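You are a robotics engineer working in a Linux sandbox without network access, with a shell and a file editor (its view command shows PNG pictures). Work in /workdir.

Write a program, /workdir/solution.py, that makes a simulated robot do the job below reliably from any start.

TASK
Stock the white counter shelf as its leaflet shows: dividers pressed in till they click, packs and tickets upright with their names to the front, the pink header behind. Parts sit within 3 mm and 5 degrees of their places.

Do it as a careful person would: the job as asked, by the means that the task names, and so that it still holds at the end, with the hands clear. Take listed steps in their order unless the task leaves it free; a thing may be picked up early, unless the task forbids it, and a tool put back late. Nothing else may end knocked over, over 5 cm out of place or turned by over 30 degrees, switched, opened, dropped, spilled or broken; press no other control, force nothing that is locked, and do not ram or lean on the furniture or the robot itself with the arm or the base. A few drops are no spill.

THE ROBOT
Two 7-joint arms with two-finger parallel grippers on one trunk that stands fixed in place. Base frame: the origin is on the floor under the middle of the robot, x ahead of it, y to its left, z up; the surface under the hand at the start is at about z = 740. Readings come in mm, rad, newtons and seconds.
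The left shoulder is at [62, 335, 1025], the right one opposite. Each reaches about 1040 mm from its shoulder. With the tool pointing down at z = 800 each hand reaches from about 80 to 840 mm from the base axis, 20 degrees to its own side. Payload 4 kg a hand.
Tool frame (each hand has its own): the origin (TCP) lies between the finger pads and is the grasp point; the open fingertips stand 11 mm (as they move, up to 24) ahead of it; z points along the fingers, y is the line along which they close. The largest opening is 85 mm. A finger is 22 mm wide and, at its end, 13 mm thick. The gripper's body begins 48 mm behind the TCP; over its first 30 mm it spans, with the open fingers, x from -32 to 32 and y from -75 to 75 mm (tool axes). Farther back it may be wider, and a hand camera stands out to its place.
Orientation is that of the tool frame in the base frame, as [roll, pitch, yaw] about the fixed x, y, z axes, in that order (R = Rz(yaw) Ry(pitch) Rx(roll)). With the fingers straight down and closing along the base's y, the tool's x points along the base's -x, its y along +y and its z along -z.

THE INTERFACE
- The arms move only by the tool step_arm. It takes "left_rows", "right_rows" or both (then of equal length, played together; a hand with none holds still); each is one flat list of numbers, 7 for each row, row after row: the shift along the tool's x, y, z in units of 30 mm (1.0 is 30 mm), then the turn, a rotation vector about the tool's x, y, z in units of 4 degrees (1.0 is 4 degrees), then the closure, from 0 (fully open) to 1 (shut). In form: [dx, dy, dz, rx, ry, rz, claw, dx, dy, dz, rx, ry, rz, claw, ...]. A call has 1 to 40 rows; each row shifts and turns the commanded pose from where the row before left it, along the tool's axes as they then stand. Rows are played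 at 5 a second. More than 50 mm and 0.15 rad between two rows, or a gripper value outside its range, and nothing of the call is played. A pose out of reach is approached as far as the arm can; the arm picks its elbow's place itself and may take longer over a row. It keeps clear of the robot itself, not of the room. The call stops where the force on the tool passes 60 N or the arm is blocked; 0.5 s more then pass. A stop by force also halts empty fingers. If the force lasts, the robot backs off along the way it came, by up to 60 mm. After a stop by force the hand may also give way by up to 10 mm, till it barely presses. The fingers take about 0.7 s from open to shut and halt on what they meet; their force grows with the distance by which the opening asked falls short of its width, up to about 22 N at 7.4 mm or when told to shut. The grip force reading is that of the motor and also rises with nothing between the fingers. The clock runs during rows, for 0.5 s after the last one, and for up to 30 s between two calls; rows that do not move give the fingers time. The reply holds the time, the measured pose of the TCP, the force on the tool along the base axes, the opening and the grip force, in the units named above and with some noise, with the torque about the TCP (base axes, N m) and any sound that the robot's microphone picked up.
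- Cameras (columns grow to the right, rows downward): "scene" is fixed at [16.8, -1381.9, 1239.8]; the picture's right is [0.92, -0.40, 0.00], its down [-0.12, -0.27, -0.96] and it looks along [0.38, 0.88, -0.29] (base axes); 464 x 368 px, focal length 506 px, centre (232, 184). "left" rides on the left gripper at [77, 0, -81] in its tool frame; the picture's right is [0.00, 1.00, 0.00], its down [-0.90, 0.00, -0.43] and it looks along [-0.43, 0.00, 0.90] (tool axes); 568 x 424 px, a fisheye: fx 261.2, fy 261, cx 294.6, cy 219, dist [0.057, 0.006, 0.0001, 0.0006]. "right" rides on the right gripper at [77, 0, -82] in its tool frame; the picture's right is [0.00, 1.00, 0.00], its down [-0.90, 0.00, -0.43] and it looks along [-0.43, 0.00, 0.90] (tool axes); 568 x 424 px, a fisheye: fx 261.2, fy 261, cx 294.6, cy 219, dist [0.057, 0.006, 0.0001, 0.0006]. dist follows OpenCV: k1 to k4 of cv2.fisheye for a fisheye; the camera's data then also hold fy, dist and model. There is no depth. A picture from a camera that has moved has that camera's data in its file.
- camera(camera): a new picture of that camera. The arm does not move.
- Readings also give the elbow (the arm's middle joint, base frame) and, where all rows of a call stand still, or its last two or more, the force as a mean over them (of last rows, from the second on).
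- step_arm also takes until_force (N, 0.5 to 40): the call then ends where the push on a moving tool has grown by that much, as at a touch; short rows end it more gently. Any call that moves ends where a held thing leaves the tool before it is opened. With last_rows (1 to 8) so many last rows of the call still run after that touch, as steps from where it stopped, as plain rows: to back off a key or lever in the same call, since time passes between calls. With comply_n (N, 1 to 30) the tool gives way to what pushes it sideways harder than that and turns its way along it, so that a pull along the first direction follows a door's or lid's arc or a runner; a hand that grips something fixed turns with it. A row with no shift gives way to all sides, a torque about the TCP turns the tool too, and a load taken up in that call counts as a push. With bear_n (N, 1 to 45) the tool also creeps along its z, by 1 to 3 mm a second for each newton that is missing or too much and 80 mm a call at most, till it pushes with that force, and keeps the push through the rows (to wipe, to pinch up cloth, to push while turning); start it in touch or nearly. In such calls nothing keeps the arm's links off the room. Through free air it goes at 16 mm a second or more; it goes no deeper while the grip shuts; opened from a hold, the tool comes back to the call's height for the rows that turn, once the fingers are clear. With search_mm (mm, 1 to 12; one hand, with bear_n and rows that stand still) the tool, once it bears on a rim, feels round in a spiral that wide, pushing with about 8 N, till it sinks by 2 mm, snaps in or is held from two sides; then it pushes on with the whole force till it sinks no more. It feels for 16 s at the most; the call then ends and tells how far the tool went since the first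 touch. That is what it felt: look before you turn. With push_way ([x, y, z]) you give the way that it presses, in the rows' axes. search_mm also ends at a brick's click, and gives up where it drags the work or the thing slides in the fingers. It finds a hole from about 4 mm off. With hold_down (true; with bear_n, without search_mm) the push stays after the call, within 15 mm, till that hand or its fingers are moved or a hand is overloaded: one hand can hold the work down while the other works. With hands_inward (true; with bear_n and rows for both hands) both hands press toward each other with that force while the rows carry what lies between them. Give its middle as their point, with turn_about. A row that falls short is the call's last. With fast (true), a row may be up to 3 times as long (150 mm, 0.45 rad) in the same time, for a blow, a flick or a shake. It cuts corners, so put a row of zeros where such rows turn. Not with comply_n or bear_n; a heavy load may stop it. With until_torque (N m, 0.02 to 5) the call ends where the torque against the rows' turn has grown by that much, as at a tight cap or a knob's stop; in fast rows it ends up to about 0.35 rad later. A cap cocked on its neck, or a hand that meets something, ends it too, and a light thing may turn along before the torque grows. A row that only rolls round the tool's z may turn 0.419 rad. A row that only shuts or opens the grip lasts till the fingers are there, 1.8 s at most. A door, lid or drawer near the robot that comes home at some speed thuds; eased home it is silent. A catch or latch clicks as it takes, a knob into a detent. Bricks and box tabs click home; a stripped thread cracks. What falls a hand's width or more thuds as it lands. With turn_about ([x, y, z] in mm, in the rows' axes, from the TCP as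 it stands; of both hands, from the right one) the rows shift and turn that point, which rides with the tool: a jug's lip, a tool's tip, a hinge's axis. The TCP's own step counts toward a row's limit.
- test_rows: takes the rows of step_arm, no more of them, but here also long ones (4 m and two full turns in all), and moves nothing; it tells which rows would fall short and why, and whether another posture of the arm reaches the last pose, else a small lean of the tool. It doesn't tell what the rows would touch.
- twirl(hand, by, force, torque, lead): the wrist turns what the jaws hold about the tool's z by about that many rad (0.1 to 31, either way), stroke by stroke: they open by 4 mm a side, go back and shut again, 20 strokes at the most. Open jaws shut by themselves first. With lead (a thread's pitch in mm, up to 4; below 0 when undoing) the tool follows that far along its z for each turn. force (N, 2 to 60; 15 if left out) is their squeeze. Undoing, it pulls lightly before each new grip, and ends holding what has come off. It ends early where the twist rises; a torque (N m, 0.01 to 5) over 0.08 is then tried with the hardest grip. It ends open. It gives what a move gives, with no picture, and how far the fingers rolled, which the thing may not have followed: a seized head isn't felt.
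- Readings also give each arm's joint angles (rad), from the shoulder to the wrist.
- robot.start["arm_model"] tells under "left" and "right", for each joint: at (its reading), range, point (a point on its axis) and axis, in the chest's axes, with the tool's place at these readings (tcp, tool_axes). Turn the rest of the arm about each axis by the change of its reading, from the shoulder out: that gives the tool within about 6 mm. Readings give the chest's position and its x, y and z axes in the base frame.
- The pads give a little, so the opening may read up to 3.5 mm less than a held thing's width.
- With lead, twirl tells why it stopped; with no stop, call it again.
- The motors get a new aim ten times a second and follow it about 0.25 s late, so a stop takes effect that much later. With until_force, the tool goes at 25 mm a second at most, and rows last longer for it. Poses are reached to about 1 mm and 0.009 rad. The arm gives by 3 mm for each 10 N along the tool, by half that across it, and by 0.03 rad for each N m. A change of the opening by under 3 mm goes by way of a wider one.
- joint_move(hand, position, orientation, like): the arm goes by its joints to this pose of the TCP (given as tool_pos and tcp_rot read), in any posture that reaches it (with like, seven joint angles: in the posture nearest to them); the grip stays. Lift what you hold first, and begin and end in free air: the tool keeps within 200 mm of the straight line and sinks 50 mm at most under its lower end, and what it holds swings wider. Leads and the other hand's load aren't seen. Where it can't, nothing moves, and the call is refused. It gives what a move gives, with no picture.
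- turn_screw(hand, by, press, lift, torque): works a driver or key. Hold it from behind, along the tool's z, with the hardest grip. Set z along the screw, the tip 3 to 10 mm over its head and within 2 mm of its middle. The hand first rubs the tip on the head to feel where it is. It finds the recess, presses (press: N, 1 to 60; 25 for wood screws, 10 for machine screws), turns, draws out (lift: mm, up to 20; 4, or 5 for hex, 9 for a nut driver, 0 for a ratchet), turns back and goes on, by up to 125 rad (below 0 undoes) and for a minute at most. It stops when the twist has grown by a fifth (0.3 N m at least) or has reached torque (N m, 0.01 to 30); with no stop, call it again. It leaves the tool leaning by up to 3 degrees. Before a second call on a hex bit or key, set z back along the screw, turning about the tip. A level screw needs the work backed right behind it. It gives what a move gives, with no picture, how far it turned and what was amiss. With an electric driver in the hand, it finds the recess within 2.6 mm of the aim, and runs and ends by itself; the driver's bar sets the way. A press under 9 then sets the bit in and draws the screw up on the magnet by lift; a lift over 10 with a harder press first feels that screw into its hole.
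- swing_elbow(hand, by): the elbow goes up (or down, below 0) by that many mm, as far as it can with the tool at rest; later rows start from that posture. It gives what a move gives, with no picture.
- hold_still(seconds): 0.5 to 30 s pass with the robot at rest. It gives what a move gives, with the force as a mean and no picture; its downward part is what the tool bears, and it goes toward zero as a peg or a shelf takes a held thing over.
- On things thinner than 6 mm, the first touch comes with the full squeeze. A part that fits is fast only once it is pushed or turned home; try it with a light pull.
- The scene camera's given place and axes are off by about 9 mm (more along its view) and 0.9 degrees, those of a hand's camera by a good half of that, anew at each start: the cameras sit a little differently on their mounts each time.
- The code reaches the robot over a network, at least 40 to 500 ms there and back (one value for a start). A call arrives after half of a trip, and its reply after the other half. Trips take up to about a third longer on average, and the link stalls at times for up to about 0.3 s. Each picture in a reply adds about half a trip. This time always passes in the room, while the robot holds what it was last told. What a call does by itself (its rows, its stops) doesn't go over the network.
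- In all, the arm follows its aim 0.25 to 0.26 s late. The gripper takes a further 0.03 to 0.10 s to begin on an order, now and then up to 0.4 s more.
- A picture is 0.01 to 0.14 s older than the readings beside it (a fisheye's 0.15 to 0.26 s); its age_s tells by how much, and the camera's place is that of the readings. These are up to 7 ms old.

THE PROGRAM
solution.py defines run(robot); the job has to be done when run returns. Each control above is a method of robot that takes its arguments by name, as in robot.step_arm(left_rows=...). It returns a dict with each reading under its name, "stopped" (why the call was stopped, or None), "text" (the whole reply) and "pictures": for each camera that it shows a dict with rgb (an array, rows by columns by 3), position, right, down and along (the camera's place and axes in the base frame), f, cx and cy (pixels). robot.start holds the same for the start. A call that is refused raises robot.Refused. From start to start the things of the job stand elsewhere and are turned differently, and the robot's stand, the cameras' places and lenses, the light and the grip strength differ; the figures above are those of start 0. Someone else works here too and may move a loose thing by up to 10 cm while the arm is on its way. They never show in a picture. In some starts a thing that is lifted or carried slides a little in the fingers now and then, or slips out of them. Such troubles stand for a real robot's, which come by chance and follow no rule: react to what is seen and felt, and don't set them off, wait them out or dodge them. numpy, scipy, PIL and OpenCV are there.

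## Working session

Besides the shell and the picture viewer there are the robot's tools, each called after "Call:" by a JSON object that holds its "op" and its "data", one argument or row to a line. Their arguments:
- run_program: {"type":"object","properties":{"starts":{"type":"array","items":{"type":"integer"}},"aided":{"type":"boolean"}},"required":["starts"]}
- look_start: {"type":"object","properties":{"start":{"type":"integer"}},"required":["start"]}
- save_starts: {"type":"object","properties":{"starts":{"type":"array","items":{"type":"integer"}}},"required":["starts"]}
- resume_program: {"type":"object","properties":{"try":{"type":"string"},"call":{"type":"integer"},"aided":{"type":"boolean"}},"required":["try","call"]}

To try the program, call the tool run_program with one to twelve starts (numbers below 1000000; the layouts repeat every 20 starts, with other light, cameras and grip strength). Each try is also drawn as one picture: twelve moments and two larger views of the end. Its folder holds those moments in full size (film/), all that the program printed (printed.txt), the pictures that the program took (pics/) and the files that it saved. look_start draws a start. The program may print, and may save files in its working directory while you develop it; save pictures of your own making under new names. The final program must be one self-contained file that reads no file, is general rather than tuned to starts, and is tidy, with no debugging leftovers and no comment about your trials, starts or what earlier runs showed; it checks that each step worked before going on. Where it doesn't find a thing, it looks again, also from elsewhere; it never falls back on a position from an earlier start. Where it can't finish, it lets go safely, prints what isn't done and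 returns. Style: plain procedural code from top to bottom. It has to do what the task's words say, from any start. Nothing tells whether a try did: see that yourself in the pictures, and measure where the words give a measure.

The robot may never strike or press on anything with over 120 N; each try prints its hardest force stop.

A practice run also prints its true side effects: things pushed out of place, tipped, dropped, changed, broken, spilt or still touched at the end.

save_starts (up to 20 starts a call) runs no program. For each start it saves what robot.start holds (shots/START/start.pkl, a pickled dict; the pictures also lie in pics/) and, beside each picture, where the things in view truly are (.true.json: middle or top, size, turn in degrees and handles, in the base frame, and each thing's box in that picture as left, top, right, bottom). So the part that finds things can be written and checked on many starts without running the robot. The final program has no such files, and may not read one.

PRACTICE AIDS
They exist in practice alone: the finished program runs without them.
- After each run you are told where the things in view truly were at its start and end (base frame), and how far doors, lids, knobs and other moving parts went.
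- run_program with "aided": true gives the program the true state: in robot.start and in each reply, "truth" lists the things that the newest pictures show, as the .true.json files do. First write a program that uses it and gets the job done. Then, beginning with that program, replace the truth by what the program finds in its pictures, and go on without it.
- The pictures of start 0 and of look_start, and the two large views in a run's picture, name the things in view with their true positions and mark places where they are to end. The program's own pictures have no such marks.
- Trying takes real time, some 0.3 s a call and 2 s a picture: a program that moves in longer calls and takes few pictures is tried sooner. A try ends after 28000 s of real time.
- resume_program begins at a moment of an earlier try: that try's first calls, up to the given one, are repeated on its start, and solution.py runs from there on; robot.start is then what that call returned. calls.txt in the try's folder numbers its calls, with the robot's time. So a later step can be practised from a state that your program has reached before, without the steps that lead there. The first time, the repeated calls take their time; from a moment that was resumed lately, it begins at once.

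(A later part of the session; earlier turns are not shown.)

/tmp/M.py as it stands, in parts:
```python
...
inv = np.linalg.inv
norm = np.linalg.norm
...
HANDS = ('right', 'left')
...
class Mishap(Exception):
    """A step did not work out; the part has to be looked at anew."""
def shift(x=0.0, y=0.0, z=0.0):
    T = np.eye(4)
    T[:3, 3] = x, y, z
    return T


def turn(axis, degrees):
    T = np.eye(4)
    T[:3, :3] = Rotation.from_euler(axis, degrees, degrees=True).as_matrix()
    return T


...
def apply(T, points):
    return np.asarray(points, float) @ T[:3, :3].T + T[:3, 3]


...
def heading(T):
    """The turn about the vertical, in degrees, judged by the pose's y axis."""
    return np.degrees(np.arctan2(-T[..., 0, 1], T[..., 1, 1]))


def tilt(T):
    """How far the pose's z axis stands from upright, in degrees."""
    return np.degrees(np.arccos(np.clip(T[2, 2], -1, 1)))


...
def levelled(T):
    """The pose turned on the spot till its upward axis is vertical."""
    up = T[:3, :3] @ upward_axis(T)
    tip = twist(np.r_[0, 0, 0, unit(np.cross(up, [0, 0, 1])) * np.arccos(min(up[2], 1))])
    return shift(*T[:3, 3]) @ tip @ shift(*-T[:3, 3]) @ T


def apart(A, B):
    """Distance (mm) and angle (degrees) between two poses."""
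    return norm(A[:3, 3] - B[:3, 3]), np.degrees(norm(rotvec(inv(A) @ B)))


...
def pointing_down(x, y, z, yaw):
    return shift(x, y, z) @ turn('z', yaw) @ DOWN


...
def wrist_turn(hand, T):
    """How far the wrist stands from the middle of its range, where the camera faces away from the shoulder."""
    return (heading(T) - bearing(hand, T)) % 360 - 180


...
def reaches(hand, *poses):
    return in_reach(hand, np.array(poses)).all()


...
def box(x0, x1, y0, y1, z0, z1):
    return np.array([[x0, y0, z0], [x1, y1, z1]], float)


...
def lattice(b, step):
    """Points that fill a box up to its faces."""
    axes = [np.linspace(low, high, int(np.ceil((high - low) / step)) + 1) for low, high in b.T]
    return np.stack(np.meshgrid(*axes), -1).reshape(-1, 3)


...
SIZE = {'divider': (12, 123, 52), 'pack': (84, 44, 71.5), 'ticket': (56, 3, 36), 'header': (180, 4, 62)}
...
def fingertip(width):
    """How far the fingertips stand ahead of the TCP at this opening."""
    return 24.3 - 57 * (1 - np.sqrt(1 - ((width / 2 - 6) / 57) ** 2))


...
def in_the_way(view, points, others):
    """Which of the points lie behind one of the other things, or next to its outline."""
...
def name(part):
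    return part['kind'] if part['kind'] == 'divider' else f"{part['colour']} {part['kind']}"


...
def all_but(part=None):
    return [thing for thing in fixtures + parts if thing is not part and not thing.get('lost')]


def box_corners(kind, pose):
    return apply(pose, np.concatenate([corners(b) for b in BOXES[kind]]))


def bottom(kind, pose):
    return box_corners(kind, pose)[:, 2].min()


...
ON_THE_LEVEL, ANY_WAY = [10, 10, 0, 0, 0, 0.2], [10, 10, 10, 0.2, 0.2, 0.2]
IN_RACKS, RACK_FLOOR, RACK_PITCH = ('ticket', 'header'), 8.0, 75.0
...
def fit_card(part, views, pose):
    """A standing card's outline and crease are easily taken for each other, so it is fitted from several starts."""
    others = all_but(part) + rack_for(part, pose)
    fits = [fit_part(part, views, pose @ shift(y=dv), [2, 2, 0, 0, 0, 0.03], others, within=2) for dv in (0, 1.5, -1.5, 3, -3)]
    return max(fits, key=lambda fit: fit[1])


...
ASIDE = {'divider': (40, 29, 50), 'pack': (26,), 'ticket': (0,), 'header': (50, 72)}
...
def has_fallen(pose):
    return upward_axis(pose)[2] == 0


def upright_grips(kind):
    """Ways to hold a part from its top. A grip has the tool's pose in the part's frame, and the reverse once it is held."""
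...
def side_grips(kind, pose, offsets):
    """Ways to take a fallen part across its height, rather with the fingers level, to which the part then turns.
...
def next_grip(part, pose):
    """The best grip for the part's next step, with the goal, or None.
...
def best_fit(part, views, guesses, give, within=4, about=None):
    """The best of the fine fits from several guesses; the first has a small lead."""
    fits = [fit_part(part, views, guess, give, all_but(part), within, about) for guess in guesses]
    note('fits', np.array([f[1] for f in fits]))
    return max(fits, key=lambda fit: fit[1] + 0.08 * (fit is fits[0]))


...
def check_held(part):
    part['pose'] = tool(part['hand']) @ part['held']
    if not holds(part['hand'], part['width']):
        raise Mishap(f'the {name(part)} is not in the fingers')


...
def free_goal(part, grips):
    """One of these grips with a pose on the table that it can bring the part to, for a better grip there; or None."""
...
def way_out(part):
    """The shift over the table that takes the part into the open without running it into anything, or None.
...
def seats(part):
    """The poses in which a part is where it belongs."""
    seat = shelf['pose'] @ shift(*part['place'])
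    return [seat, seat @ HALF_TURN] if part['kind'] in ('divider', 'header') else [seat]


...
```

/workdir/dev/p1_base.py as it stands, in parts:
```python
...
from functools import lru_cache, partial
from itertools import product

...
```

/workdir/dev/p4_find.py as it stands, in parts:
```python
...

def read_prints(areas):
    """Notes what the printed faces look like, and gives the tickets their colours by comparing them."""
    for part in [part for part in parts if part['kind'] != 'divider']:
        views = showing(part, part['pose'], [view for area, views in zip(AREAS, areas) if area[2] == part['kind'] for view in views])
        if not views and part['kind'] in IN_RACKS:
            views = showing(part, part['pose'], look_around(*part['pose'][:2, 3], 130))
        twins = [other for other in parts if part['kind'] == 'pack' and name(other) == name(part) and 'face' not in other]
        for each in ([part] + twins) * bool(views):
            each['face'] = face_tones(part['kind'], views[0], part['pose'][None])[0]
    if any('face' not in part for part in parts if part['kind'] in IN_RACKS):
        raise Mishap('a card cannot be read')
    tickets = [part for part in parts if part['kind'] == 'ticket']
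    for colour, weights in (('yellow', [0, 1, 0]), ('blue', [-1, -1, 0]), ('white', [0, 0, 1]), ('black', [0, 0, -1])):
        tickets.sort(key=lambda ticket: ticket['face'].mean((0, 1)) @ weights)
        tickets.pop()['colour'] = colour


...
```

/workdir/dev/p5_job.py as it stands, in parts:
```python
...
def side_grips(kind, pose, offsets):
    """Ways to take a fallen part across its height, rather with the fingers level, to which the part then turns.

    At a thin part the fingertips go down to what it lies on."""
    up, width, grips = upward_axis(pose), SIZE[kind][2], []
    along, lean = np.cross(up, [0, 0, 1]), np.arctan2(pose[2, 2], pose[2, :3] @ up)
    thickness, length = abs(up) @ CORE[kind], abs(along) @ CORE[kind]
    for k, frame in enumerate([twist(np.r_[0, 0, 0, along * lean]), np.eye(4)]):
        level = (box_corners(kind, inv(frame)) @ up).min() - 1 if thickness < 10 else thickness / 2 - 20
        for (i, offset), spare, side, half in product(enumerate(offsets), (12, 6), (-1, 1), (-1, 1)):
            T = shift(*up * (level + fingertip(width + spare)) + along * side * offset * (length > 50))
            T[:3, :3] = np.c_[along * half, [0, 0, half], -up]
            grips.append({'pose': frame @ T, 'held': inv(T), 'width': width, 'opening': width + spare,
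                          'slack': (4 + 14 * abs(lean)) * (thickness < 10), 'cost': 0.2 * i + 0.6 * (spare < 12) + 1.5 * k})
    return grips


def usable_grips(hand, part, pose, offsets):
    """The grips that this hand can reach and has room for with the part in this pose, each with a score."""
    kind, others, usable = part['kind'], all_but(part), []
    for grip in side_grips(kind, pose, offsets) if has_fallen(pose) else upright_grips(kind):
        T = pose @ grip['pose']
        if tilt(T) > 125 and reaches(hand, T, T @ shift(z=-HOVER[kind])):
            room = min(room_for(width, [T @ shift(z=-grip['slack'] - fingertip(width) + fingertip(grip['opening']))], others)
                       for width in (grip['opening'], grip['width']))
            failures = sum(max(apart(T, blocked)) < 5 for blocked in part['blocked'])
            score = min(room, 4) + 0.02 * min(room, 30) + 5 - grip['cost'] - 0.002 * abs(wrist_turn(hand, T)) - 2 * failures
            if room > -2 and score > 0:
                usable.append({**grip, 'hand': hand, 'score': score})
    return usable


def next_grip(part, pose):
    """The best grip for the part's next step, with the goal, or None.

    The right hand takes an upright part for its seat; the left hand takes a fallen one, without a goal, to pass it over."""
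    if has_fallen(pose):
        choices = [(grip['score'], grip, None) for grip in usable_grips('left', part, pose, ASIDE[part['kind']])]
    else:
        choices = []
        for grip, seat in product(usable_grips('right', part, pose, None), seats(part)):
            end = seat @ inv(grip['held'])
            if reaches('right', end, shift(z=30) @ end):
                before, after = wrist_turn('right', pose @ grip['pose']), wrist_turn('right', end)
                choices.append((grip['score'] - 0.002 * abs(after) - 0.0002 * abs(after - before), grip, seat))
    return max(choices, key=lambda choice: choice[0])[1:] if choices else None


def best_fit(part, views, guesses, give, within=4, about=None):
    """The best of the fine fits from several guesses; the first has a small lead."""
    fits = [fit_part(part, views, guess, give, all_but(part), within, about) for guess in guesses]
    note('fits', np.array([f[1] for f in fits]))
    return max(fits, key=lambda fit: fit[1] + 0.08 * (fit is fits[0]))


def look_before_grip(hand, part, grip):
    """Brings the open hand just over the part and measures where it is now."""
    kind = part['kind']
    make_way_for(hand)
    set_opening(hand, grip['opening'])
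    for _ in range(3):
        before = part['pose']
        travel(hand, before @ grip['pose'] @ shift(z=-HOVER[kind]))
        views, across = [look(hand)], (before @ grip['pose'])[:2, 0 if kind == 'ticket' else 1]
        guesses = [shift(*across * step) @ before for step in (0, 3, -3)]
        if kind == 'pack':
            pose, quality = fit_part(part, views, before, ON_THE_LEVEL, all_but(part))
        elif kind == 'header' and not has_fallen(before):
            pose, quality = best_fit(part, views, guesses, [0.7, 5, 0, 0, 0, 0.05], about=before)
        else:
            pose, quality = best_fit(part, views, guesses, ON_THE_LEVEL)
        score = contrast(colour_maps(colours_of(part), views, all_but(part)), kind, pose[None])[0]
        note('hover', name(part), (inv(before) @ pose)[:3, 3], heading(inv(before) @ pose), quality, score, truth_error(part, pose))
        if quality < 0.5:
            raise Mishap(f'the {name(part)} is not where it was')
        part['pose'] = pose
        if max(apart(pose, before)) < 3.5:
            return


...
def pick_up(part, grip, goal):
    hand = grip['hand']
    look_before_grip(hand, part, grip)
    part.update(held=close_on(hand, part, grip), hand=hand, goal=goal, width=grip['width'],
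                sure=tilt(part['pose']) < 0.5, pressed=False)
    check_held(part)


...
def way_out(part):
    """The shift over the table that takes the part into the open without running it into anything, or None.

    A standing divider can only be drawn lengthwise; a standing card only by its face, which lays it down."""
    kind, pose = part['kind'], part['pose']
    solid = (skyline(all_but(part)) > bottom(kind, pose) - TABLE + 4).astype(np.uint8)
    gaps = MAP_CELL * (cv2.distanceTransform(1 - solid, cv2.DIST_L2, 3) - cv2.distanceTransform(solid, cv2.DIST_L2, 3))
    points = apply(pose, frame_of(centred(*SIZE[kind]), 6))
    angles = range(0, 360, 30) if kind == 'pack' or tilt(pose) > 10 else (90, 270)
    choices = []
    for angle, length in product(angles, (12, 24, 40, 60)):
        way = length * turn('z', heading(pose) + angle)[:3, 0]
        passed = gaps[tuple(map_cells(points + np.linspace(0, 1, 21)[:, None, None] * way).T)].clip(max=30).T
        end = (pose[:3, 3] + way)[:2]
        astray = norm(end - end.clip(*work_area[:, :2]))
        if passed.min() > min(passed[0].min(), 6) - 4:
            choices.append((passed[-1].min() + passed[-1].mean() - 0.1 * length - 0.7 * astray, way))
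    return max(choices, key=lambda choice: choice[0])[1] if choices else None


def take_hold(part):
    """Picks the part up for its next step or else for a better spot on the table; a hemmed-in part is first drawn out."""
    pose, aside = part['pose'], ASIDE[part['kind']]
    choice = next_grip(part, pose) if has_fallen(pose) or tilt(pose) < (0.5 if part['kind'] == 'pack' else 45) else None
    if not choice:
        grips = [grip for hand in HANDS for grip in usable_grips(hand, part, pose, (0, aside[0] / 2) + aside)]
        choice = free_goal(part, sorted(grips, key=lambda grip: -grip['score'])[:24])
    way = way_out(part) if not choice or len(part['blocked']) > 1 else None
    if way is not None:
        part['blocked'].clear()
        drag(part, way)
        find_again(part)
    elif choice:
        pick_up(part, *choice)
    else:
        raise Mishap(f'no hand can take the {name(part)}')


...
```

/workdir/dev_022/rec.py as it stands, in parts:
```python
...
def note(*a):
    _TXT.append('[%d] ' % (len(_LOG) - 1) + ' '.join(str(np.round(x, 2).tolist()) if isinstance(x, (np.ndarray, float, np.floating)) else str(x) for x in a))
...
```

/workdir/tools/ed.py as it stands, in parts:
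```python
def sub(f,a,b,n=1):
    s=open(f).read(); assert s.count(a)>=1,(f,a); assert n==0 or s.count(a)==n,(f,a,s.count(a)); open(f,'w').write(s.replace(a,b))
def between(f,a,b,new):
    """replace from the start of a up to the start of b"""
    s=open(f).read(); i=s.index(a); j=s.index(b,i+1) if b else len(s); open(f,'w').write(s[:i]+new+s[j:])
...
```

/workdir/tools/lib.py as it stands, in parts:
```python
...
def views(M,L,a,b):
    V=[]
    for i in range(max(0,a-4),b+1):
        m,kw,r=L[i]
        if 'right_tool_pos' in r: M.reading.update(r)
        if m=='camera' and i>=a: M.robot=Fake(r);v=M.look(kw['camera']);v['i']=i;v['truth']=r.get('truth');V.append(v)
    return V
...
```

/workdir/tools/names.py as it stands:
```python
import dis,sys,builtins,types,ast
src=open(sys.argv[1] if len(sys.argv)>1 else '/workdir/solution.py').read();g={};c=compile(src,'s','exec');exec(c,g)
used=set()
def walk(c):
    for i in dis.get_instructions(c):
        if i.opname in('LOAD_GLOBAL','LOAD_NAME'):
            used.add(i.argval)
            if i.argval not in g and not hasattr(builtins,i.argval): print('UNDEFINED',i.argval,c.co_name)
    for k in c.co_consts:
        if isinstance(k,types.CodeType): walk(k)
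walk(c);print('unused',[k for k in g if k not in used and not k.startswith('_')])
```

```bash
cd /workdir; sed -n 330,640p dev/p5_job.py; cat dev/x12.py dev/rec.py build.sh; cat tools/ed.py tools/lib.py
```

```text
    T = tool('right')
    move('right', pointing_down(*T[:3, 3], heading(T)), speed=25)
    check_held(part)
    if part['kind'] == 'pack':
        choose_free_goal(part)
    else:
        part['goal'] = min(seats(part), key=lambda seat: abs(wrist_turn('right', seat @ inv(held))))


# Stocking the shelf.

# How far above its seat a part may come to rest on a rim, and where round the seat the mouth is felt for.
RIM = {'divider': 17.0, 'ticket': 11.0, 'header': 16.0}
FEELING = [(0, 0), (0, -1), (0, 1), (1.2, 0), (-1.2, 0), (0, 0), (0, 2), (0, -2), (2.4, 0), (-2.4, 0), (0, 3.2), (0, -3.2)]
PACK_SHORT = 6.0
# The tool's pose in a pack's frame when both fingertips push on its front.
PUSHING = shift(0, -22, -18) @ turn('x', 18) @ turn('z', -90) @ DOWN @ shift(-11, 0, -fingertip(26))
ATTEMPTS, ROUNDS = 4, 3


def seats(part):
    """The poses in which a part is where it belongs."""
    seat = shelf['pose'] @ shift(*part['place'])
    return [seat, seat @ HALF_TURN] if part['kind'] in ('divider', 'header') else [seat]


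def nearest_seat(part, pose=None):
    return min(seats(part), key=lambda seat: apart(seat, part['pose'] if pose is None else pose)[1])


def is_in_shelf(part):
    return bool(part['place']) and apart(part['pose'], nearest_seat(part))[0] < 15


def in_place(part):
    """Whether the part is at its seat; each time that it has been set right, it is given more of the tolerance."""
    distance, angle = apart(part['pose'], nearest_seat(part))
    limit = np.clip(1.4 + 0.4 * part['looks'], 1.8, 2.8)
    return not part['hand'] and distance < limit and angle < limit + 1.7 and (part['kind'] != 'divider' or has_clicked())


def has_clicked():
    """A divider snaps into its groove, and pops when it comes loose again."""
    sounds = ' '.join(heard)
    return sounds.rfind('snap') > sounds.rfind('pop')


def give_way(hand):
    """The shift that takes the tool off what it rubs against at its side."""
    force = np.multiply(reading[hand + '_ft_force'], [1, 1, 0])
    return shift(*unit(force) * min(0.45 * norm(force), 2) * (norm(force) > 2.3))


def put_in_slot(part):
    """Lowers a divider, ticket or header into its groove or slot, feeling for the mouth."""
    kind, hand, seat = part['kind'], part['hand'], nearest_seat(part, part['goal'])
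    back, right = shelf['pose'][:3, 1], shelf['pose'][:3, 0]
    middle, rim = shift(*0.5 * back * (kind == 'ticket')) @ seat @ inv(part['held']), RIM[kind]
    carry(part, shift(z=rim + 19) @ shift(*-8 * back * (kind == 'divider')) @ seat)
    settle(hand, shift(z=rim + 19) @ middle)
    middle = give_way(hand) @ middle
    settle(hand, shift(z=rim + 19) @ middle)
    if feel(hand, shift(z=rim + 3) @ middle, 4, 1.5) and not has_clicked():
        rim = max(rim, (tool(hand) - middle)[2, 3])
        move(hand, shift(z=4) @ tool(hand), speed=6)
    for du, dv in FEELING[:None if kind == 'header' else 6]:
        middle = give_way(hand) @ middle
        if not has_clicked():
            aim = shift(*du * right + dv * back) @ middle
            settle(hand, shift(z=rim + 3) @ aim, 0.6)
            feel(hand, shift(z=-5) @ aim, 3.5, 0.8)
        gap = touched = (tool(hand) - middle)[2, 3]
        note('mouth', name(part), du, dv, gap, (inv(shelf['pose']) @ tool(hand) @ part['held'])[:3, 3] - part['place'], reading[hand + '_ft_force'], truth_error(part, seat))
        if kind == 'divider' and 2 < gap < 15 and not has_clicked():
            feel(hand, shift(z=-gap - 5) @ tool(hand), 8, 0.8)
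        elif kind == 'ticket' and gap > 4:
            take(robot.step_arm(**{hand + '_rows': rows_through(hand, [tool(hand)] * 3)}, bear_n=4, search_mm=3))
        gap = (tool(hand) - middle)[2, 3]
        note('  then', gap, (inv(shelf['pose']) @ tool(hand) @ part['held'])[:3, 3] - part['place'], truth_error(part, seat))
        lowest, highest = -2.8 - 3 * (touched > 4), max(RIM[kind] - 2.5, rim - RIM[kind] + 3, touched - 7)
        if (gap < 7.5 or has_clicked()) if kind == 'divider' else lowest < gap < highest:
            let_go(part)
            return part.update(pose=seat)
        if gap < 0:
            middle = shift(*2.5 * back * (1 if kind == 'ticket' else -1)) @ middle
        rim = np.clip(touched, rim, RIM[kind] + 19)
        move(hand, shift(z=rim + 4 - gap) @ tool(hand), speed=6)
        check_held(part)
    raise Mishap(f'the {name(part)} did not go in')


def awaits_press(part):
    distance, angle = apart(part['pose'], nearest_seat(part))
    return part['kind'] == 'divider' and not part['pressed'] and distance < 8 and angle < 5


def press_home(part):
    """Presses a divider down with the shut fingertips, a little harder each time, till it has clicked."""
    hand, seat, part['pressed'] = 'right', nearest_seat(part), True
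    tops = [each @ shift(z=SIZE['divider'][2] / 2 + fingertip(0)) @ DOWN for each in seats(part)]
    top = min(tops, key=lambda T: abs(wrist_turn(hand, T)))
    make_way_for(hand)
    set_opening(hand, 0)
    travel(hand, shift(z=12) @ top)
    for force in (4, 7, 10, 14):
        if not has_clicked():
            play(hand, way_through(hand, [shift(z=-12) @ top], 0.8), until_force=force)
            note('pressed', force, (tool(hand) - top)[2, 3], has_clicked(), truth_error(part, seat))
            move(hand, shift(z=12) @ top, speed=6)
    if not has_clicked():
        raise Mishap('the divider has not clicked')
    part['pose'] = seat


def put_in_lane(part):
    """Brings a pack in over the lane's front and stands it short of its seat, to leave room for the rear finger."""
    hand, seat, lift = part['hand'], seats(part)[0], shift(z=31)
    before, short = seat @ shift(y=-108 - part['place'][1]), seat @ shift(y=-PACK_SHORT)
    carry(part, lift @ before)
    settle(hand, lift @ before @ inv(part['held']), 1.2)
    if feel(hand, lift @ short @ inv(part['held']), 7, 5):
        move(hand, lift @ before @ inv(part['held']), speed=15)
        raise Mishap(f'the {name(part)} met something')
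    set_down(part, short)


def stands_near(part):
    off = inv(nearest_seat(part)) @ part['pose']
    return part['kind'] == 'pack' and (abs(off[:3, 3]) < [8, 13, 2]).all() and tilt(off) < 5 and abs(heading(off)) < 4


def set_right(part):
    """A pack that stands short of its seat is pushed, low on its front; any other near it is drawn there by its top."""
    seat = seats(part)[0]
    du, dv = (inv(seat) @ part['pose'])[:2, 3]
    before = seat @ shift(y=dv - 7) @ PUSHING
    if abs(du) < 1.3 + abs(dv) / 6 and dv < 1 and room_for(26, [before], all_but(part)) > -1:
        push_home(part, before)
    else:
        way = seat[:3, :2] @ [-du, -1.2 * dv]
        drag(part, way + 0.6 * unit(way))
    part['pose'] = seat


def push_home(part, before):
    hand, seat = 'right', seats(part)[0]
    make_way_for(hand)
    set_opening(hand, 26)
    travel(hand, shift(z=25) @ before)
    stuck = feel(hand, before, 5, 5)
    for short in (1.2, 0.3):
        if not stuck and (inv(seat) @ tool(hand) @ inv(PUSHING))[1, 3] < -0.9:
            stuck = feel(hand, seat @ shift(y=-short) @ PUSHING, 6, 1.5)
    note('pushed', name(part), stuck, (inv(seat) @ tool(hand) @ inv(PUSHING))[:3, 3], truth_error(part, seat))
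    move(hand, shift(z=max(0, (tool(hand) - before)[2, 3])) @ before, shift(z=70) @ before, speed=15)
    if stuck:
        raise Mishap(f'the fingers met something at the {name(part)}')


def follow_shelf(views):
    """The shelf stands loose; if it has been nudged, what is in it has gone along."""
    pose, quality = fit_shelf(views, shelf['pose'], parts)
    note('shelf check', (inv(shelf['pose']) @ pose)[:2, 3], heading(inv(shelf['pose']) @ pose), quality)
    if quality > 0.6:
        for part in parts:
            if is_in_shelf(part):
                part['pose'] = pose @ inv(shelf['pose']) @ part['pose']
        shelf['pose'] = pose


def measure_at_seat(part, views):
    """A pack may be shifted on its lane's floor, a card may lean in its slot. Gives the pose and how sure it is."""
    seat = nearest_seat(part)
    foot = seat @ shift(z=-SIZE[part['kind']][2] / 2)
    if part['kind'] == 'pack':
        guesses = [seat @ shift(du, dv) for du, dv in ((0, 0), (0, -4), (0, 4), (0, -8), (4, 0), (-4, 0))]
        pose, quality = best_fit(part, views, guesses, [3, 3, 0, 0, 0, 0.05], about=foot)
    else:
        guesses = [foot @ turn('x', lean) @ inv(foot) @ seat for lean in (0, -2, 2, -4, 4, -6, 6)]
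        pose, quality = best_fit(part, views, guesses, [1, 0.7, 0, 0.05, 0, 0.01], within=2, about=foot)
        quality = print_match(part, pose, views, unseen=quality * (part['kind'] == 'header'))
    note('measure', name(part), (inv(seat) @ pose)[:3, 3], np.degrees(rotvec(inv(seat) @ pose)), quality, 'TRUE', truth_error(part, seat))
    return pose, quality


def inspect(part):
    """Measures how the shelf stands and how the part sits in it; for a divider its click tells more."""
    x, y, z = nearest_seat(part)[:3, 3]
    make_way_for('right')
    views = [view_from('right', x - 35, y + dy, z - TABLE + 85, -25) for dy in (-75, 45)]
    follow_shelf(views)
    part['looks'] += 1
    if part['kind'] != 'divider':
        part['pose'], quality = measure_at_seat(part, views)
        if quality < 0.4:
            raise Mishap(f'the {name(part)} is not seen in its place')
    part['done'] = in_place(part)


def advance(part):
    """Takes the next step that brings the part toward its seat."""
    if not part['hand']:
        step = inspect if in_place(part) else set_right if stands_near(part) else press_home if awaits_press(part) else take_hold
    elif part['goal'] is None:
        step = hand_over
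    elif apart(part['goal'], seats(part)[0])[0] > 20:
        step = put_aside
    else:
        step = put_in_lane if part['kind'] == 'pack' else put_in_slot
    step(part)


def raise_hands():
    for hand in HANDS:
        if tool(hand)[2, 3] < TABLE + 140:
            play(hand, way_through(hand, [shift(z=TABLE + 140 - tool(hand)[2, 3]) @ tool(hand)], 15))


def recover(part):
    """After a mishap: a part that is still held is set down to be taken anew, any other is looked for."""
    hand = part['hand']
    if hand:
        set_opening(hand, 0)
        part['pose'] = tool(hand) @ part['held']
        if not holds(hand, part['width']):
            note('DROPPED', name(part), part['pose'][:3, 3], opening(hand), truth_now(part))
            part['hand'] = None
    for each in HANDS:
        if each != part['hand'] and not asked_opening[each]:
            set_opening(each, opening(each) + 8)
    raise_hands()
    if not part['hand']:
        find_again(part)
    elif part['kind'] not in IN_RACKS or part['goal'] is None:
        check_held(part)
        choose_free_goal(part)


def release(part):
    """Lowers a part that cannot be put in onto whatever is below it, and lets go."""
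    hand, part['hand'] = part['hand'], None
    with suppress(Mishap, robot.Refused):
        feel(hand, shift(z=TABLE - tool(hand)[2, 3]) @ tool(hand), 4, 4)
    with suppress(Mishap, robot.Refused):
        set_opening(hand, opening(hand) + 9)
        raise_hands()


def put_in(part):
    """Tries to bring one part to its seat, whatever happens on the way."""
    heard.clear()
    part.update(done=False, looks=0, pressed=False)
    for _ in range(ATTEMPTS):
        try:
            if part['mishaps']:
                recover(part)
            for _ in range(20):
                advance(part)
                if part['done']:
                    return part.update(mishaps=0)
        except (Mishap, robot.Refused) as mishap:
            print(f'Trying again: {mishap}.')
            note('MISHAP', mishap)
        part['mishaps'] += 1
    if part['hand']:
        release(part)


def stock(kind):
    """Puts in all parts of a kind: the rear places first, and of these the one whose part stands nearest.

    A part that gives trouble waits till the others are out of its way."""
    for _ in range(ROUNDS):
        waiting = [part for part in parts if part['kind'] == kind and not part['done']]
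        while waiting:
            taken = [part['place'] for part in parts if is_in_shelf(part)]
            free = [part['place'] if is_in_shelf(part) else next(place for place in places_of(part) if place not in taken)
                    for part in waiting]
            distances = norm(apply(inv(shelf['pose']), [part['pose'][:3, 3] for part in waiting]) - [60, -160, 0], axis=1)
            k = min(range(len(waiting)), key=lambda k: (-free[k][1], distances[k]))
            waiting[k]['place'] = free[k]
            put_in(waiting.pop(k))


def check_all():
    """Looks over the stocked shelf, and sees to any part that later work has disturbed."""
    views = views_by_shelf('right', [(-60, y, 165, -20) for y in (-150, -50, 50, 150)])
    follow_shelf(views)
    for part in parts:
        if part['done'] and part['kind'] != 'divider':
            pose, quality = measure_at_seat(part, views)
            distance, angle = apart(pose, nearest_seat(part))
            if quality < 0.35 or distance > 2.4 or angle > 4:
                put_in(part)


def run(the_robot):
    global robot
    robot = the_robot
    reading.update(robot.start)
    try:
        survey()
        for kind in ('divider', 'pack', 'ticket', 'header'):
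            stock(kind)
        check_all()
        travel('right', PARKED['right'])
    except (Mishap, robot.Refused) as mishap:
        print(f'Stopped: {mishap}.')
    undone = [name(part) for part in parts if not part['done']]
    print('Not done: ' + (', '.join(undone) or 'the whole job') if undone or not parts else 'The shelf is stocked.')


# dev: practise recovery by opening the fingers during some carries, and by misplacing some packs
_P = {'divider': 0.25, 'pack': 0.15, 'ticket': 0.55, 'header': 0.8}
_RNG = []
ROUNDS, ATTEMPTS = 2, 3
def _rng():
    if not _RNG:
        _RNG.append(np.random.default_rng(int(abs(shelf['pose'][0, 3]) * 1000) + 7))
    return _RNG[0]
_carry = carry
def carry(part, goal):
    if part.get('drops', 0) or _rng().random() > _P[part['kind']]:
        if not part.get('drops'):
            part['drops'] = 0
        return _carry(part, goal)
    part['drops'] = 1
    hand = part['hand']
    poses = way_through(hand, route(part, goal), 30)
    k = int(_rng().integers(3, max(4, len(poses) - 1)))
    if k > 36:
        play(hand, poses[:k - 10]); poses = poses[k - 10:]; k = 10
    poses = (poses + poses[-1:] * 4)[:k + 3]
    rows = np.reshape(rows_through(hand, poses), (-1, 7))
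    rows[k - 1:, 6] = max(0, 1 - (part['width'] + 16) / 85)
    note('PRACTICE DROP', name(part), k, (poses[k] @ part['held'])[:3, 3])
    take(robot.step_arm(**{hand + '_rows': rows.ravel().tolist()}))
    raise Mishap('practice drop')
_put_in_lane = put_in_lane
def put_in_lane(part):
    if not part.get('skewed') and _rng().random() < 0.08:
        d = _rng().choice([-3.0, 3.0])
        note('PRACTICE SKEW', name(part), d)
        part['held'] = part['held'] @ shift(x=d)
    part['skewed'] = True
    _put_in_lane(part)


# ---- development recorder (not part of the final program) ----
import pickle as _pickle, traceback as _tb, builtins as _b
_LOG = []
_TXT = []
def note(*a):
    _TXT.append('[%d] ' % (len(_LOG) - 1) + ' '.join(str(np.round(x, 2).tolist()) if isinstance(x, (np.ndarray, float, np.floating)) else str(x) for x in a))
def truth_error(part, pose):
    """truth minus belief, in the believed frame"""
    for m, kw, r in reversed(_LOG[-3:]):
        c = [t for t in r.get('truth', []) if part['kind'] in t['name'] and (part['kind'] in ('divider', 'header') or part['colour'] in t['name'])]
        if c:
            t = min(c, key=lambda t: norm(np.subtract(t['centre'], pose[:3, 3])))
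            d = apply(inv(pose), t['centre'])
            return 'T%s y%.0f t%s' % (np.round(d, 1).tolist(), (t['yaw'] - heading(pose) + 90) % 180 - 90, t['tilt'])
    return 'T?'
def truth_now(part):
    for m, kw, r in reversed(_LOG[-3:]):
        c = [t for t in r.get('truth', []) if part['kind'] in t['name'] and (part['kind'] in ('divider', 'header') or part['colour'] in t['name'])]
        if c:
            t = min(c, key=lambda t: norm(np.subtract(t['centre'], part['pose'][:3, 3])))
            return 'NOW %s yaw %s tilt %s' % (t['centre'], t['yaw'], t['tilt'])
    return 'NOW ?'
import time as _time
_STATES = []
def _snapshot():
    return dict(parts=[{k: (list(v) if isinstance(v, list) else v) for k, v in p.items()} for p in parts], shelf=shelf.get('pose'),
                fixtures=[dict(f) for f in fixtures[2:]], mount=dict(mount), wood_tone=dict(wood_tone), work_area=work_area.copy(),
                asked_opening=dict(asked_opening), heard=list(heard[-60:]), wound_up=set(globals().get('wound_up', ())))
class _Rec:
    def __init__(self, r):
        self._r = r; self.start = r.start; self.Refused = r.Refused
        _LOG.append(('start', {}, r.start))
    def __getattr__(self, name):
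        def f(**kw):
            _STATES.append(_snapshot())
            try:
                out = getattr(self._r, name)(**kw)
            except self._r.Refused as e:
                _LOG.append((name, kw, {'refused': str(e)})); note('REFUSED', name, e); raise
            _LOG.append((name, kw, out))
            extra = [l for l in out['text'].split('\n') if not l.startswith(('t:', 'left', 'right', 'chest', 'taken', 'stops so far', 'stopped in'))]
            if name != 'test_rows' and (extra or out.get('stopped')) and not (not extra and 'changed by as much' in out['stopped']): note('   >>', (out.get('stopped') or '')[:90], [e[:120] for e in extra])
            return out
        return f
_run = run
def run(robot):
    t0 = _time.time()
    try:
        _run(_Rec(robot))
    except Exception:
        _TXT.append(_tb.format_exc()); print(_tb.format_exc()[-700:])
    finally:
        note('END real', _time.time() - t0, 'cpu', _time.process_time(), 'sim', reading.get('t'))
        _pickle.dump(_LOG, open('log.pkl', 'wb')); _pickle.dump(_STATES, open('states.pkl', 'wb')); open('notes.txt', 'w').write('\n'.join(_TXT) + '\n')
#!/bin/sh
cd /workdir
cat dev/p1_base.py > solution.py; printf '\n\n' >> solution.py
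cat dev/p2_see.py dev/p3_room.py dev/p4_find.py dev/p5_job.py $1 dev/rec.py >> solution.py
python -c "import ast;ast.parse(open('solution.py').read())"
def sub(f,a,b,n=1):
    s=open(f).read(); assert s.count(a)>=1,(f,a); assert n==0 or s.count(a)==n,(f,a,s.count(a)); open(f,'w').write(s.replace(a,b))
def between(f,a,b,new):
    """replace from the start of a up to the start of b"""
    s=open(f).read(); i=s.index(a); j=s.index(b,i+1) if b else len(s); open(f,'w').write(s[:i]+new+s[j:])
p1,p2,p3,p4,p5=['/workdir/dev/'+n+'.py' for n in('p1_base','p2_see','p3_room','p4_find','p5_job')]
import sys,types,pickle,os
sys.path.insert(0,'/workdir/tools')
from ld import *
from mont import mont
import cv2
def module(parts=('p1_base','p2_see')):
    M=types.ModuleType('M'); src='\n\n'.join(open(f'/workdir/dev/{p}.py').read() for p in parts)
    open('/tmp/M.py','w').write(src); exec(compile(src,'/tmp/M.py','exec'),M.__dict__); M.note=lambda *a:None; M.truth_error=M.truth_now=lambda *a:''; return M
class Fake:
    def __init__(s,r): s.r=r
    def camera(s,camera): return s.r
def views_of(M,L):
    V=[]
    M.wood_tone.clear()
    for h in M.HANDS: M.mount[h]=np.eye(4)
    for i,(m,kw,r) in enumerate(L):
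        if 'right_tool_pos' in r: M.reading.clear(); M.reading.update(r)
        if m=='camera' and kw['camera']!='scene':
            M.robot=Fake(r); v=M.look(kw['camera']); v['i']=i; v['truth']=r.get('truth'); V.append(v)
    return V
def all_truth(L):
    d={}
    for m,kw,r in L:
        for t in r.get('truth',[]): d[(t['name'],tuple(t['centre']))]=t
    return list(d.values())
def draw(M,v,pts,scale=1.5,col=(0,0,255),im=None,r=.9):
    if im is None: im=cv2.resize(v['picture']['rgb'][...,::-1],None,fx=scale,fy=scale,interpolation=cv2.INTER_CUBIC)
    for p in (M.project(v,pts) if pts.shape[1]==3 else pts):
        if abs(p).max()<3000: cv2.circle(im,tuple(np.round(((p+.5)*scale-.5)*16).astype(int).tolist()),int(r*16),col,-1,cv2.LINE_AA,4)
    return im
SURVEY=['008_start%d'%s for s in(14,15,22,33,39,45,48,52)]
np.set_printoptions(suppress=True,linewidth=200,precision=3)
ALL=('p1_base','p2_see','p3_room','p4_find','p5_job')
def tpart(M,t):
    n=t['name'];k=[k for k in('pack','divider','ticket','header') if k in n]
    if not k: return None
    k=k[0];c=n.split()[0] if k!='divider' else 'black'
    z=t['centre'][2]-(.25 if k=='pack' else 0)
    return dict(kind=k,colour=c,pose=M.shift(t['centre'][0],t['centre'][1],z)@M.turn('z',t['yaw']),place=None,hand=None)
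def scene(M,run,upto=64):
    """survey views, calibrated; the shelf pose; true parts"""
    L=load(run)
    if run.startswith('008'): upto=len(L)
    V=views_of(M,L[:upto]); f=f'/workdir/runs/{run}/cal.pkl'
    if not os.path.exists(f):
        t=[t for t in L[0][2]['truth'] if 'shelf' in t['name']][0]
        S=M.shift(*t['centre'][:2],740)@M.turn('z',t['yaw'])@M.shift(y=2)
        for h,n in(('left',3),('right',5)):
            vs=[v for v in V[2:] if v['hand']==h][:n]
            for _ in range(2): S,q=M.fit_shelf(vs,S,calibrate=True)
        pickle.dump((S,dict(M.mount)),open(f,'wb'))
    S,mt=pickle.load(open(f,'rb'));M.mount.update(mt)
    for v in V: v.pop('clear',None)
    P=[p for p in (tpart(M,t) for t in all_truth(L[:upto])) if p]
    return V,S,P
RUNS=SURVEY+['014_start%d'%s for s in(7,6,3,1)]
def state(M,run):
    """views, calibrated mounts from the notes, shelf"""
    import re,ast
    L=load(run);V=views_of(M,L)
    for line in open(f'/workdir/runs/{run}/notes.txt'):
        m=re.match(r'\[\d+\] shelf (left|right) (\[.*?\]) (\S+) (\S+) (\[.*?\]) (\[.*?\])',line)
        if m and float(m[4])>.74:
            T=M.twist(np.r_[ast.literal_eval(m[5]),np.array(ast.literal_eval(m[6]))/1000]);M.mount[m[1]]=T
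            S=M.shift(*ast.literal_eval(m[2]),740)@M.turn('z',float(m[3]))
    M.mount['left']=np.eye(4)
    for v in V: v.pop('clear',None)
    for _ in range(2): M.leftq=M.fit_shelf(V[2:5],S,calibrate=True,doubt=0.5)[1]
    for v in V: v.pop('clear',None)
    M.shelf['pose']=S;M.fixtures[1:]=M.shelf,M.find_leaflet(V[:10])
    return L,V,S
def crop(M,v,pose,kind,scale=3,half=(75,55),outline=True,extra=None):
    c=M.project(v,pose[None,:3,3])[0]
    pts,_=M.outline(kind,M.apply(M.inv(pose),M.eye(v)[:3,3]),4)
    im=draw(M,v,M.apply(pose,pts) if outline else np.zeros((0,3)),scale=scale,r=.8)
    if extra is not None: im=cv2.resize((255*extra).astype(np.uint8),im.shape[1::-1])[...,None].repeat(3,2)
    im=cv2.copyMakeBorder(im,600,600,600,600,0);x,y=(c*scale+600).astype(int);a,b=int(half[0]*scale),int(half[1]*scale)
    return im[y-b:y+b,x-a:x+a]
def world(M,run):
    """the surveyed world of a run, without pictures"""
    f=f'/workdir/runs/{run}/world.pkl'
    if not os.path.exists(f):
        L,V,S=state(M,run);P=pickle.load(open(f'/workdir/runs/{run}/parts.pkl','rb'))
        pickle.dump((S,M.fixtures[2],P,{k:v for k,v in L[59][2].items() if k!='pictures'} | {k:v for k,v in L[58][2].items() if k!='pictures'}),open(f,'wb'))
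    S,leaf,P,r=pickle.load(open(f,'rb'))
    M.shelf['pose']=S;M.fixtures[1:]=M.shelf,leaf;M.parts[:]=P;M.reading.update(r)
    for p in P: p.update(blocked=[],mishaps=0);M.fixtures.extend(M.rack_for(p,p['pose']))
    mm=np.array([t['pose'][:3,3] for t in P+[M.shelf]]);M.work_area[:]=M.box(mm[:,0].min()+20,S[0,3]+70,mm[:,1].min(),mm[:,1].max(),740,740)
    return S,P
_C={}
def at(M,run,i,pictures=True):
    """sets M to the state after call i of a run (as it was just before call i+1); gives the log"""
    if _C.get('run')!=run:
        _C.clear();_C.update(run=run,S=pickle.load(open(f'/workdir/runs/{run}/states.pkl','rb')),L=load(run))
    S,L=_C['S'][min(i,len(_C['S'])-1)],_C['L']
    M.parts[:]=[{k:(list(v) if isinstance(v,list) else v) for k,v in p.items()} for p in S['parts']];M.shelf['pose']=S['shelf'];M.fixtures[1:]=[M.shelf]+[dict(f) for f in S['fixtures']]
    M.mount.update(S['mount']);M.wood_tone.update(S['wood_tone']);M.work_area[:]=S['work_area'];M.asked_opening.update(S['asked_opening']);M.heard[:]=S['heard']
    for m,k,r in L[max(0,i-6):i+1]:
        if 'right_tool_pos' in r: M.reading.update(r)
    return L
def views(M,L,a,b):
    V=[]
    for i in range(max(0,a-4),b+1):
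        m,kw,r=L[i]
        if 'right_tool_pos' in r: M.reading.update(r)
        if m=='camera' and i>=a: M.robot=Fake(r);v=M.look(kw['camera']);v['i']=i;v['truth']=r.get('truth');V.append(v)
    return V
def part_of(M,name,near=None):
    c=[p for p in M.parts if M.name(p)==name]
    return c[0] if near is None else min(c,key=lambda p:np.linalg.norm(p['pose'][:2,3]-near))
```

```bash
cd /workdir/tools; cat > e23.py <<'EOF'
from ed import *
sub(p1,"from itertools import product","from itertools import combinations, product")
sub(p4,'''def read_prints(areas):''','''def line_up(tickets):
    """The tickets stand evenly spaced in one rack, so the three that agree best tell where each is, with its slot."""
    tickets.sort(key=lambda ticket: ticket['pose'][1, 3])
    rows = [np.polyfit(kept, [tickets[k]['pose'][:3, 3] for k in kept], 1, full=True) for kept in combinations(range(len(tickets)), 3)]
    step, first = min(rows, key=lambda row: row[1].sum())[0]
    for k, ticket in enumerate(tickets):
        pose = shift(*first + k * step) @ turn('z', np.degrees(np.arctan2(-step[1], -step[0])))
        note('line up', (inv(pose) @ ticket['pose'])[:2, 3], heading(inv(pose) @ ticket['pose']))
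        if max(apart(pose, ticket['pose'])) < 5:
            ticket['pose'][:] = pose


def read_prints(areas):''')
sub(p4,"    read_prints(areas)\n    middles","    line_up([part for part in parts if part['kind'] == 'ticket'])\n    read_prints(areas)\n    middles")
sub(p5,"'slack': (4 + 14 * abs(lean)) * (thickness < 10)","'slack': (4 + 14 * k * abs(lean)) * (thickness < 10)")
between(p5,"def usable_grips(","        T = pose @ grip['pose']\n        if tilt(T) > 125",'''def end_grips(pose):
    """Ways to take a ticket by its two ends with the fingers straight down, however far it leans."""
    width, rest, grips = SIZE['ticket'][0], levelled(pose), []
    rest[2, 3] += bottom('ticket', pose) - bottom('ticket', rest)
    edge = apply(pose, lattice(box(0, 0, 0, 0, -18, 18), 2)) - [0, 0, width / 2 * abs(pose[2, 0])]
    level = max(edge[:, 2].min() - 2.5, edge[:, 2].max() - 16)
    edge = edge[edge[:, 2] > level, :2]
    for offset, half in product((0, 6, -6, 12, -12), (90, -90)):
        T = pointing_down(*edge.mean(0), level + fingertip(width + 9), np.degrees(np.arctan2(pose[1, 0], pose[0, 0])) + half) @ shift(offset)
        if abs(offset) < 7 + norm(edge[0] - edge[-1]) / 2 and abs(pose[2, 0]) < 0.35:
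            grips.append({'pose': inv(pose) @ T, 'held': inv(T) @ rest, 'width': width, 'opening': width + 9,
                          'slack': 4, 'cost': abs(offset) / 20 - 2})
    return grips


def usable_grips(hand, part, pose, grips):
    """Those of the grips that this hand can reach and has room for with the part in this pose, each with a score."""
    kind, others, usable = part['kind'], all_but(part), []
    for grip in grips:
''')
between(p5,"    if has_fallen(pose):\n        choices = [(grip['score'], grip, None)","def best_fit(",'''    kind, choices = part['kind'], []
    if has_fallen(pose):
        choices = [(grip['score'], grip, None) for grip in usable_grips('left', part, pose, side_grips(kind, pose, ASIDE[kind]))]
    else:
        for grip, seat in product(usable_grips('right', part, pose, upright_grips(kind)), seats(part)):
            end = seat @ inv(grip['held'])
            if reaches('right', end, shift(z=30) @ end):
                choices.append((grip['score'] - 0.002 * abs(wrist_turn('right', end)) - 0.003 * apart(pose, seat)[1], grip, seat))
    return max(choices, key=lambda choice: choice[0])[1:] if choices else None


''')
sub(p5,'''        guesses = [shift(*across * step) @ before for step in (0, 3, -3)]
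        if kind == 'pack':''','''        guesses = [shift(*across * step) @ before for step in (0, 3, -3)]
        if in_the_way(views[0], box_corners(kind, before), all_but(part)).mean() > 0.8:
            pose, quality = before, 1
        elif kind == 'pack':''')
sub(p5,'''            pose, quality = best_fit(part, views, guesses, ON_THE_LEVEL)
''','''            pose, quality = best_fit(part, views, guesses, ON_THE_LEVEL)
            if kind == 'ticket' and tilt(pose) < 10:
                pose = fit_card(part, views, pose)[0]
''')
sub(p5,"sure=tilt(part['pose']) < 0.5, pressed=False)","sure=tilt(part['pose']) < 0.5, pressed=False, blocked=[])")
between(p5,"    pose, aside = part['pose'], ASIDE[part['kind']]","    way = way_out(part)",'''    kind, pose = part['kind'], part['pose']
    direct = not (kind == 'ticket' and part['blocked']) if has_fallen(pose) else tilt(pose) < (0.5 if kind == 'pack' else 45)
    choice = next_grip(part, pose) if direct else None
    if not choice:
        grips = side_grips(kind, pose, {0, ASIDE[kind][0] / 2, *ASIDE[kind]}) if has_fallen(pose) else upright_grips(kind)
        grips += end_grips(pose) if kind == 'ticket' else []
        grips = [grip for hand in HANDS for grip in usable_grips(hand, part, pose, grips)]
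        choice = free_goal(part, sorted(grips, key=lambda grip: -grip['score'])[:24])
''')
sub(p5,"side_grips(kind, pose, {0, ASIDE[kind][0] / 2, *ASIDE[kind]})","side_grips(kind, pose, sorted({0, ASIDE[kind][0] / 2, *ASIDE[kind]}))")
sub(p5,'''        part['goal'] = min(seats(part), key=lambda seat: abs(wrist_turn('right', seat @ inv(held))))''',
'''        part['goal'] = min(seats(part), key=lambda seat: max(140, abs(wrist_turn('right', seat @ inv(held)))))''')
sub(p5,'''    elif part['kind'] not in IN_RACKS or part['goal'] is None:
        check_held(part)''','''    else:
        check_held(part)''')
sub(p5,"        if quality < 0.4:\n            raise Mishap(f'the {name(part)} is not seen","        if quality < 0.42:\n            raise Mishap(f'the {name(part)} is not seen")
EOF
python e23.py; cd ..; ./build.sh; python tools/names.py; cat tools/t40.py tools/t33.py; ls runs | tail -30
```

```text
unused []
"""hover pictures: RUN:call:name ..."""
from lib import *
M=module(ALL);ims=[]
for a in sys.argv[1:]:
    run,i,nm=a.split(':');i=int(i);L=at(M,run,i);v=views(M,L,i,i)[0];p=part_of(M,nm.replace('_',' '),v['tool'][:2,3])
    ims.append(crop(M,v,p['pose'],p['kind'],scale=3,half=(100,70)))
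    print(a,p['pose'][:3,3],M.eye(v)[:3,3],[t for t in v['truth'] if p['kind'] in t['name'] and p['colour'] in t['name']])
while len(ims)%3: ims.append(ims[0]*0)
cv2.imwrite('/workdir/view/a.png',np.vstack([np.hstack(ims[k:k+3]) for k in range(0,len(ims),3)]))
"""offline: the tickets of recorded surveys"""
from lib import *
M=module(ALL);N=[];M.note=lambda *a:N.append(a)
for run in sys.argv[1:]:
    M.parts.clear();N.clear()
    import re,ast
    L=load(run)[:66];V=views_of(M,L)
    for line in open(f'/workdir/runs/{run}/notes.txt'):
        m=re.match(r'\[\d+\] shelf (left|right) (\[.*?\]) (\S+) (\S+) (\[.*?\]) (\[.*?\])',line)
        if m and float(m[4])>.74:
            M.mount[m[1]]=M.twist(np.r_[ast.literal_eval(m[5]),np.array(ast.literal_eval(m[6]))/1000]);S=M.shift(*ast.literal_eval(m[2]),740)@M.turn('z',float(m[3]))
    for v in V: v.pop('clear',None)
    M.shelf['pose']=S;M.fixtures[1:]=[M.shelf]
    P=[p for p in (tpart(M,t) for t in all_truth(L[:59])) if p]
    M.parts[:]=[p for p in P if p['kind']=='pack']
    W=V[10:27];areas=[W[:4],W[4:8],W[8:11],W[11:14],W[14:17]];out=[]
    for k in range(4):
        part={'kind':'ticket','colour':'mixed','place':None,'hand':None,'done':False}
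        m,part['pose']=M.find_standing(part,areas,0)
        x=min([x for x in P if x['kind']=='ticket'],key=lambda x:M.apart(x['pose'],part['pose'])[0]);D=M.inv(x['pose'])@part['pose']
        out.append('%s %.2f (%.1f %.1f %.1f)'%(x['colour'],m,D[0,3],D[1,3],M.heading(D)))
        M.parts.append(part);M.fixtures.extend(M.rack_for(part,part['pose']))
    print(run,' | '.join(out),'false', max(sorted(a[1])[-2] for a in N if a[0]=='row' ).round(2), sorted([a for a in N if a[0]=='row'][-1][1])[-2].round(2),flush=True)
016_start5
016_start8
016_start9
017_start10
017_start12
017_start15
017_start16
017_start18
017_start19
017_start2
017_start26
017_start4
017_start7
017_start8
017_start9
018_start0
019_start0
020_start18
021_start0
021_start1
021_start11
021_start3
022_start13
022_start14
022_start15
022_start17
022_start18
022_start2
022_start5
022_start8
```

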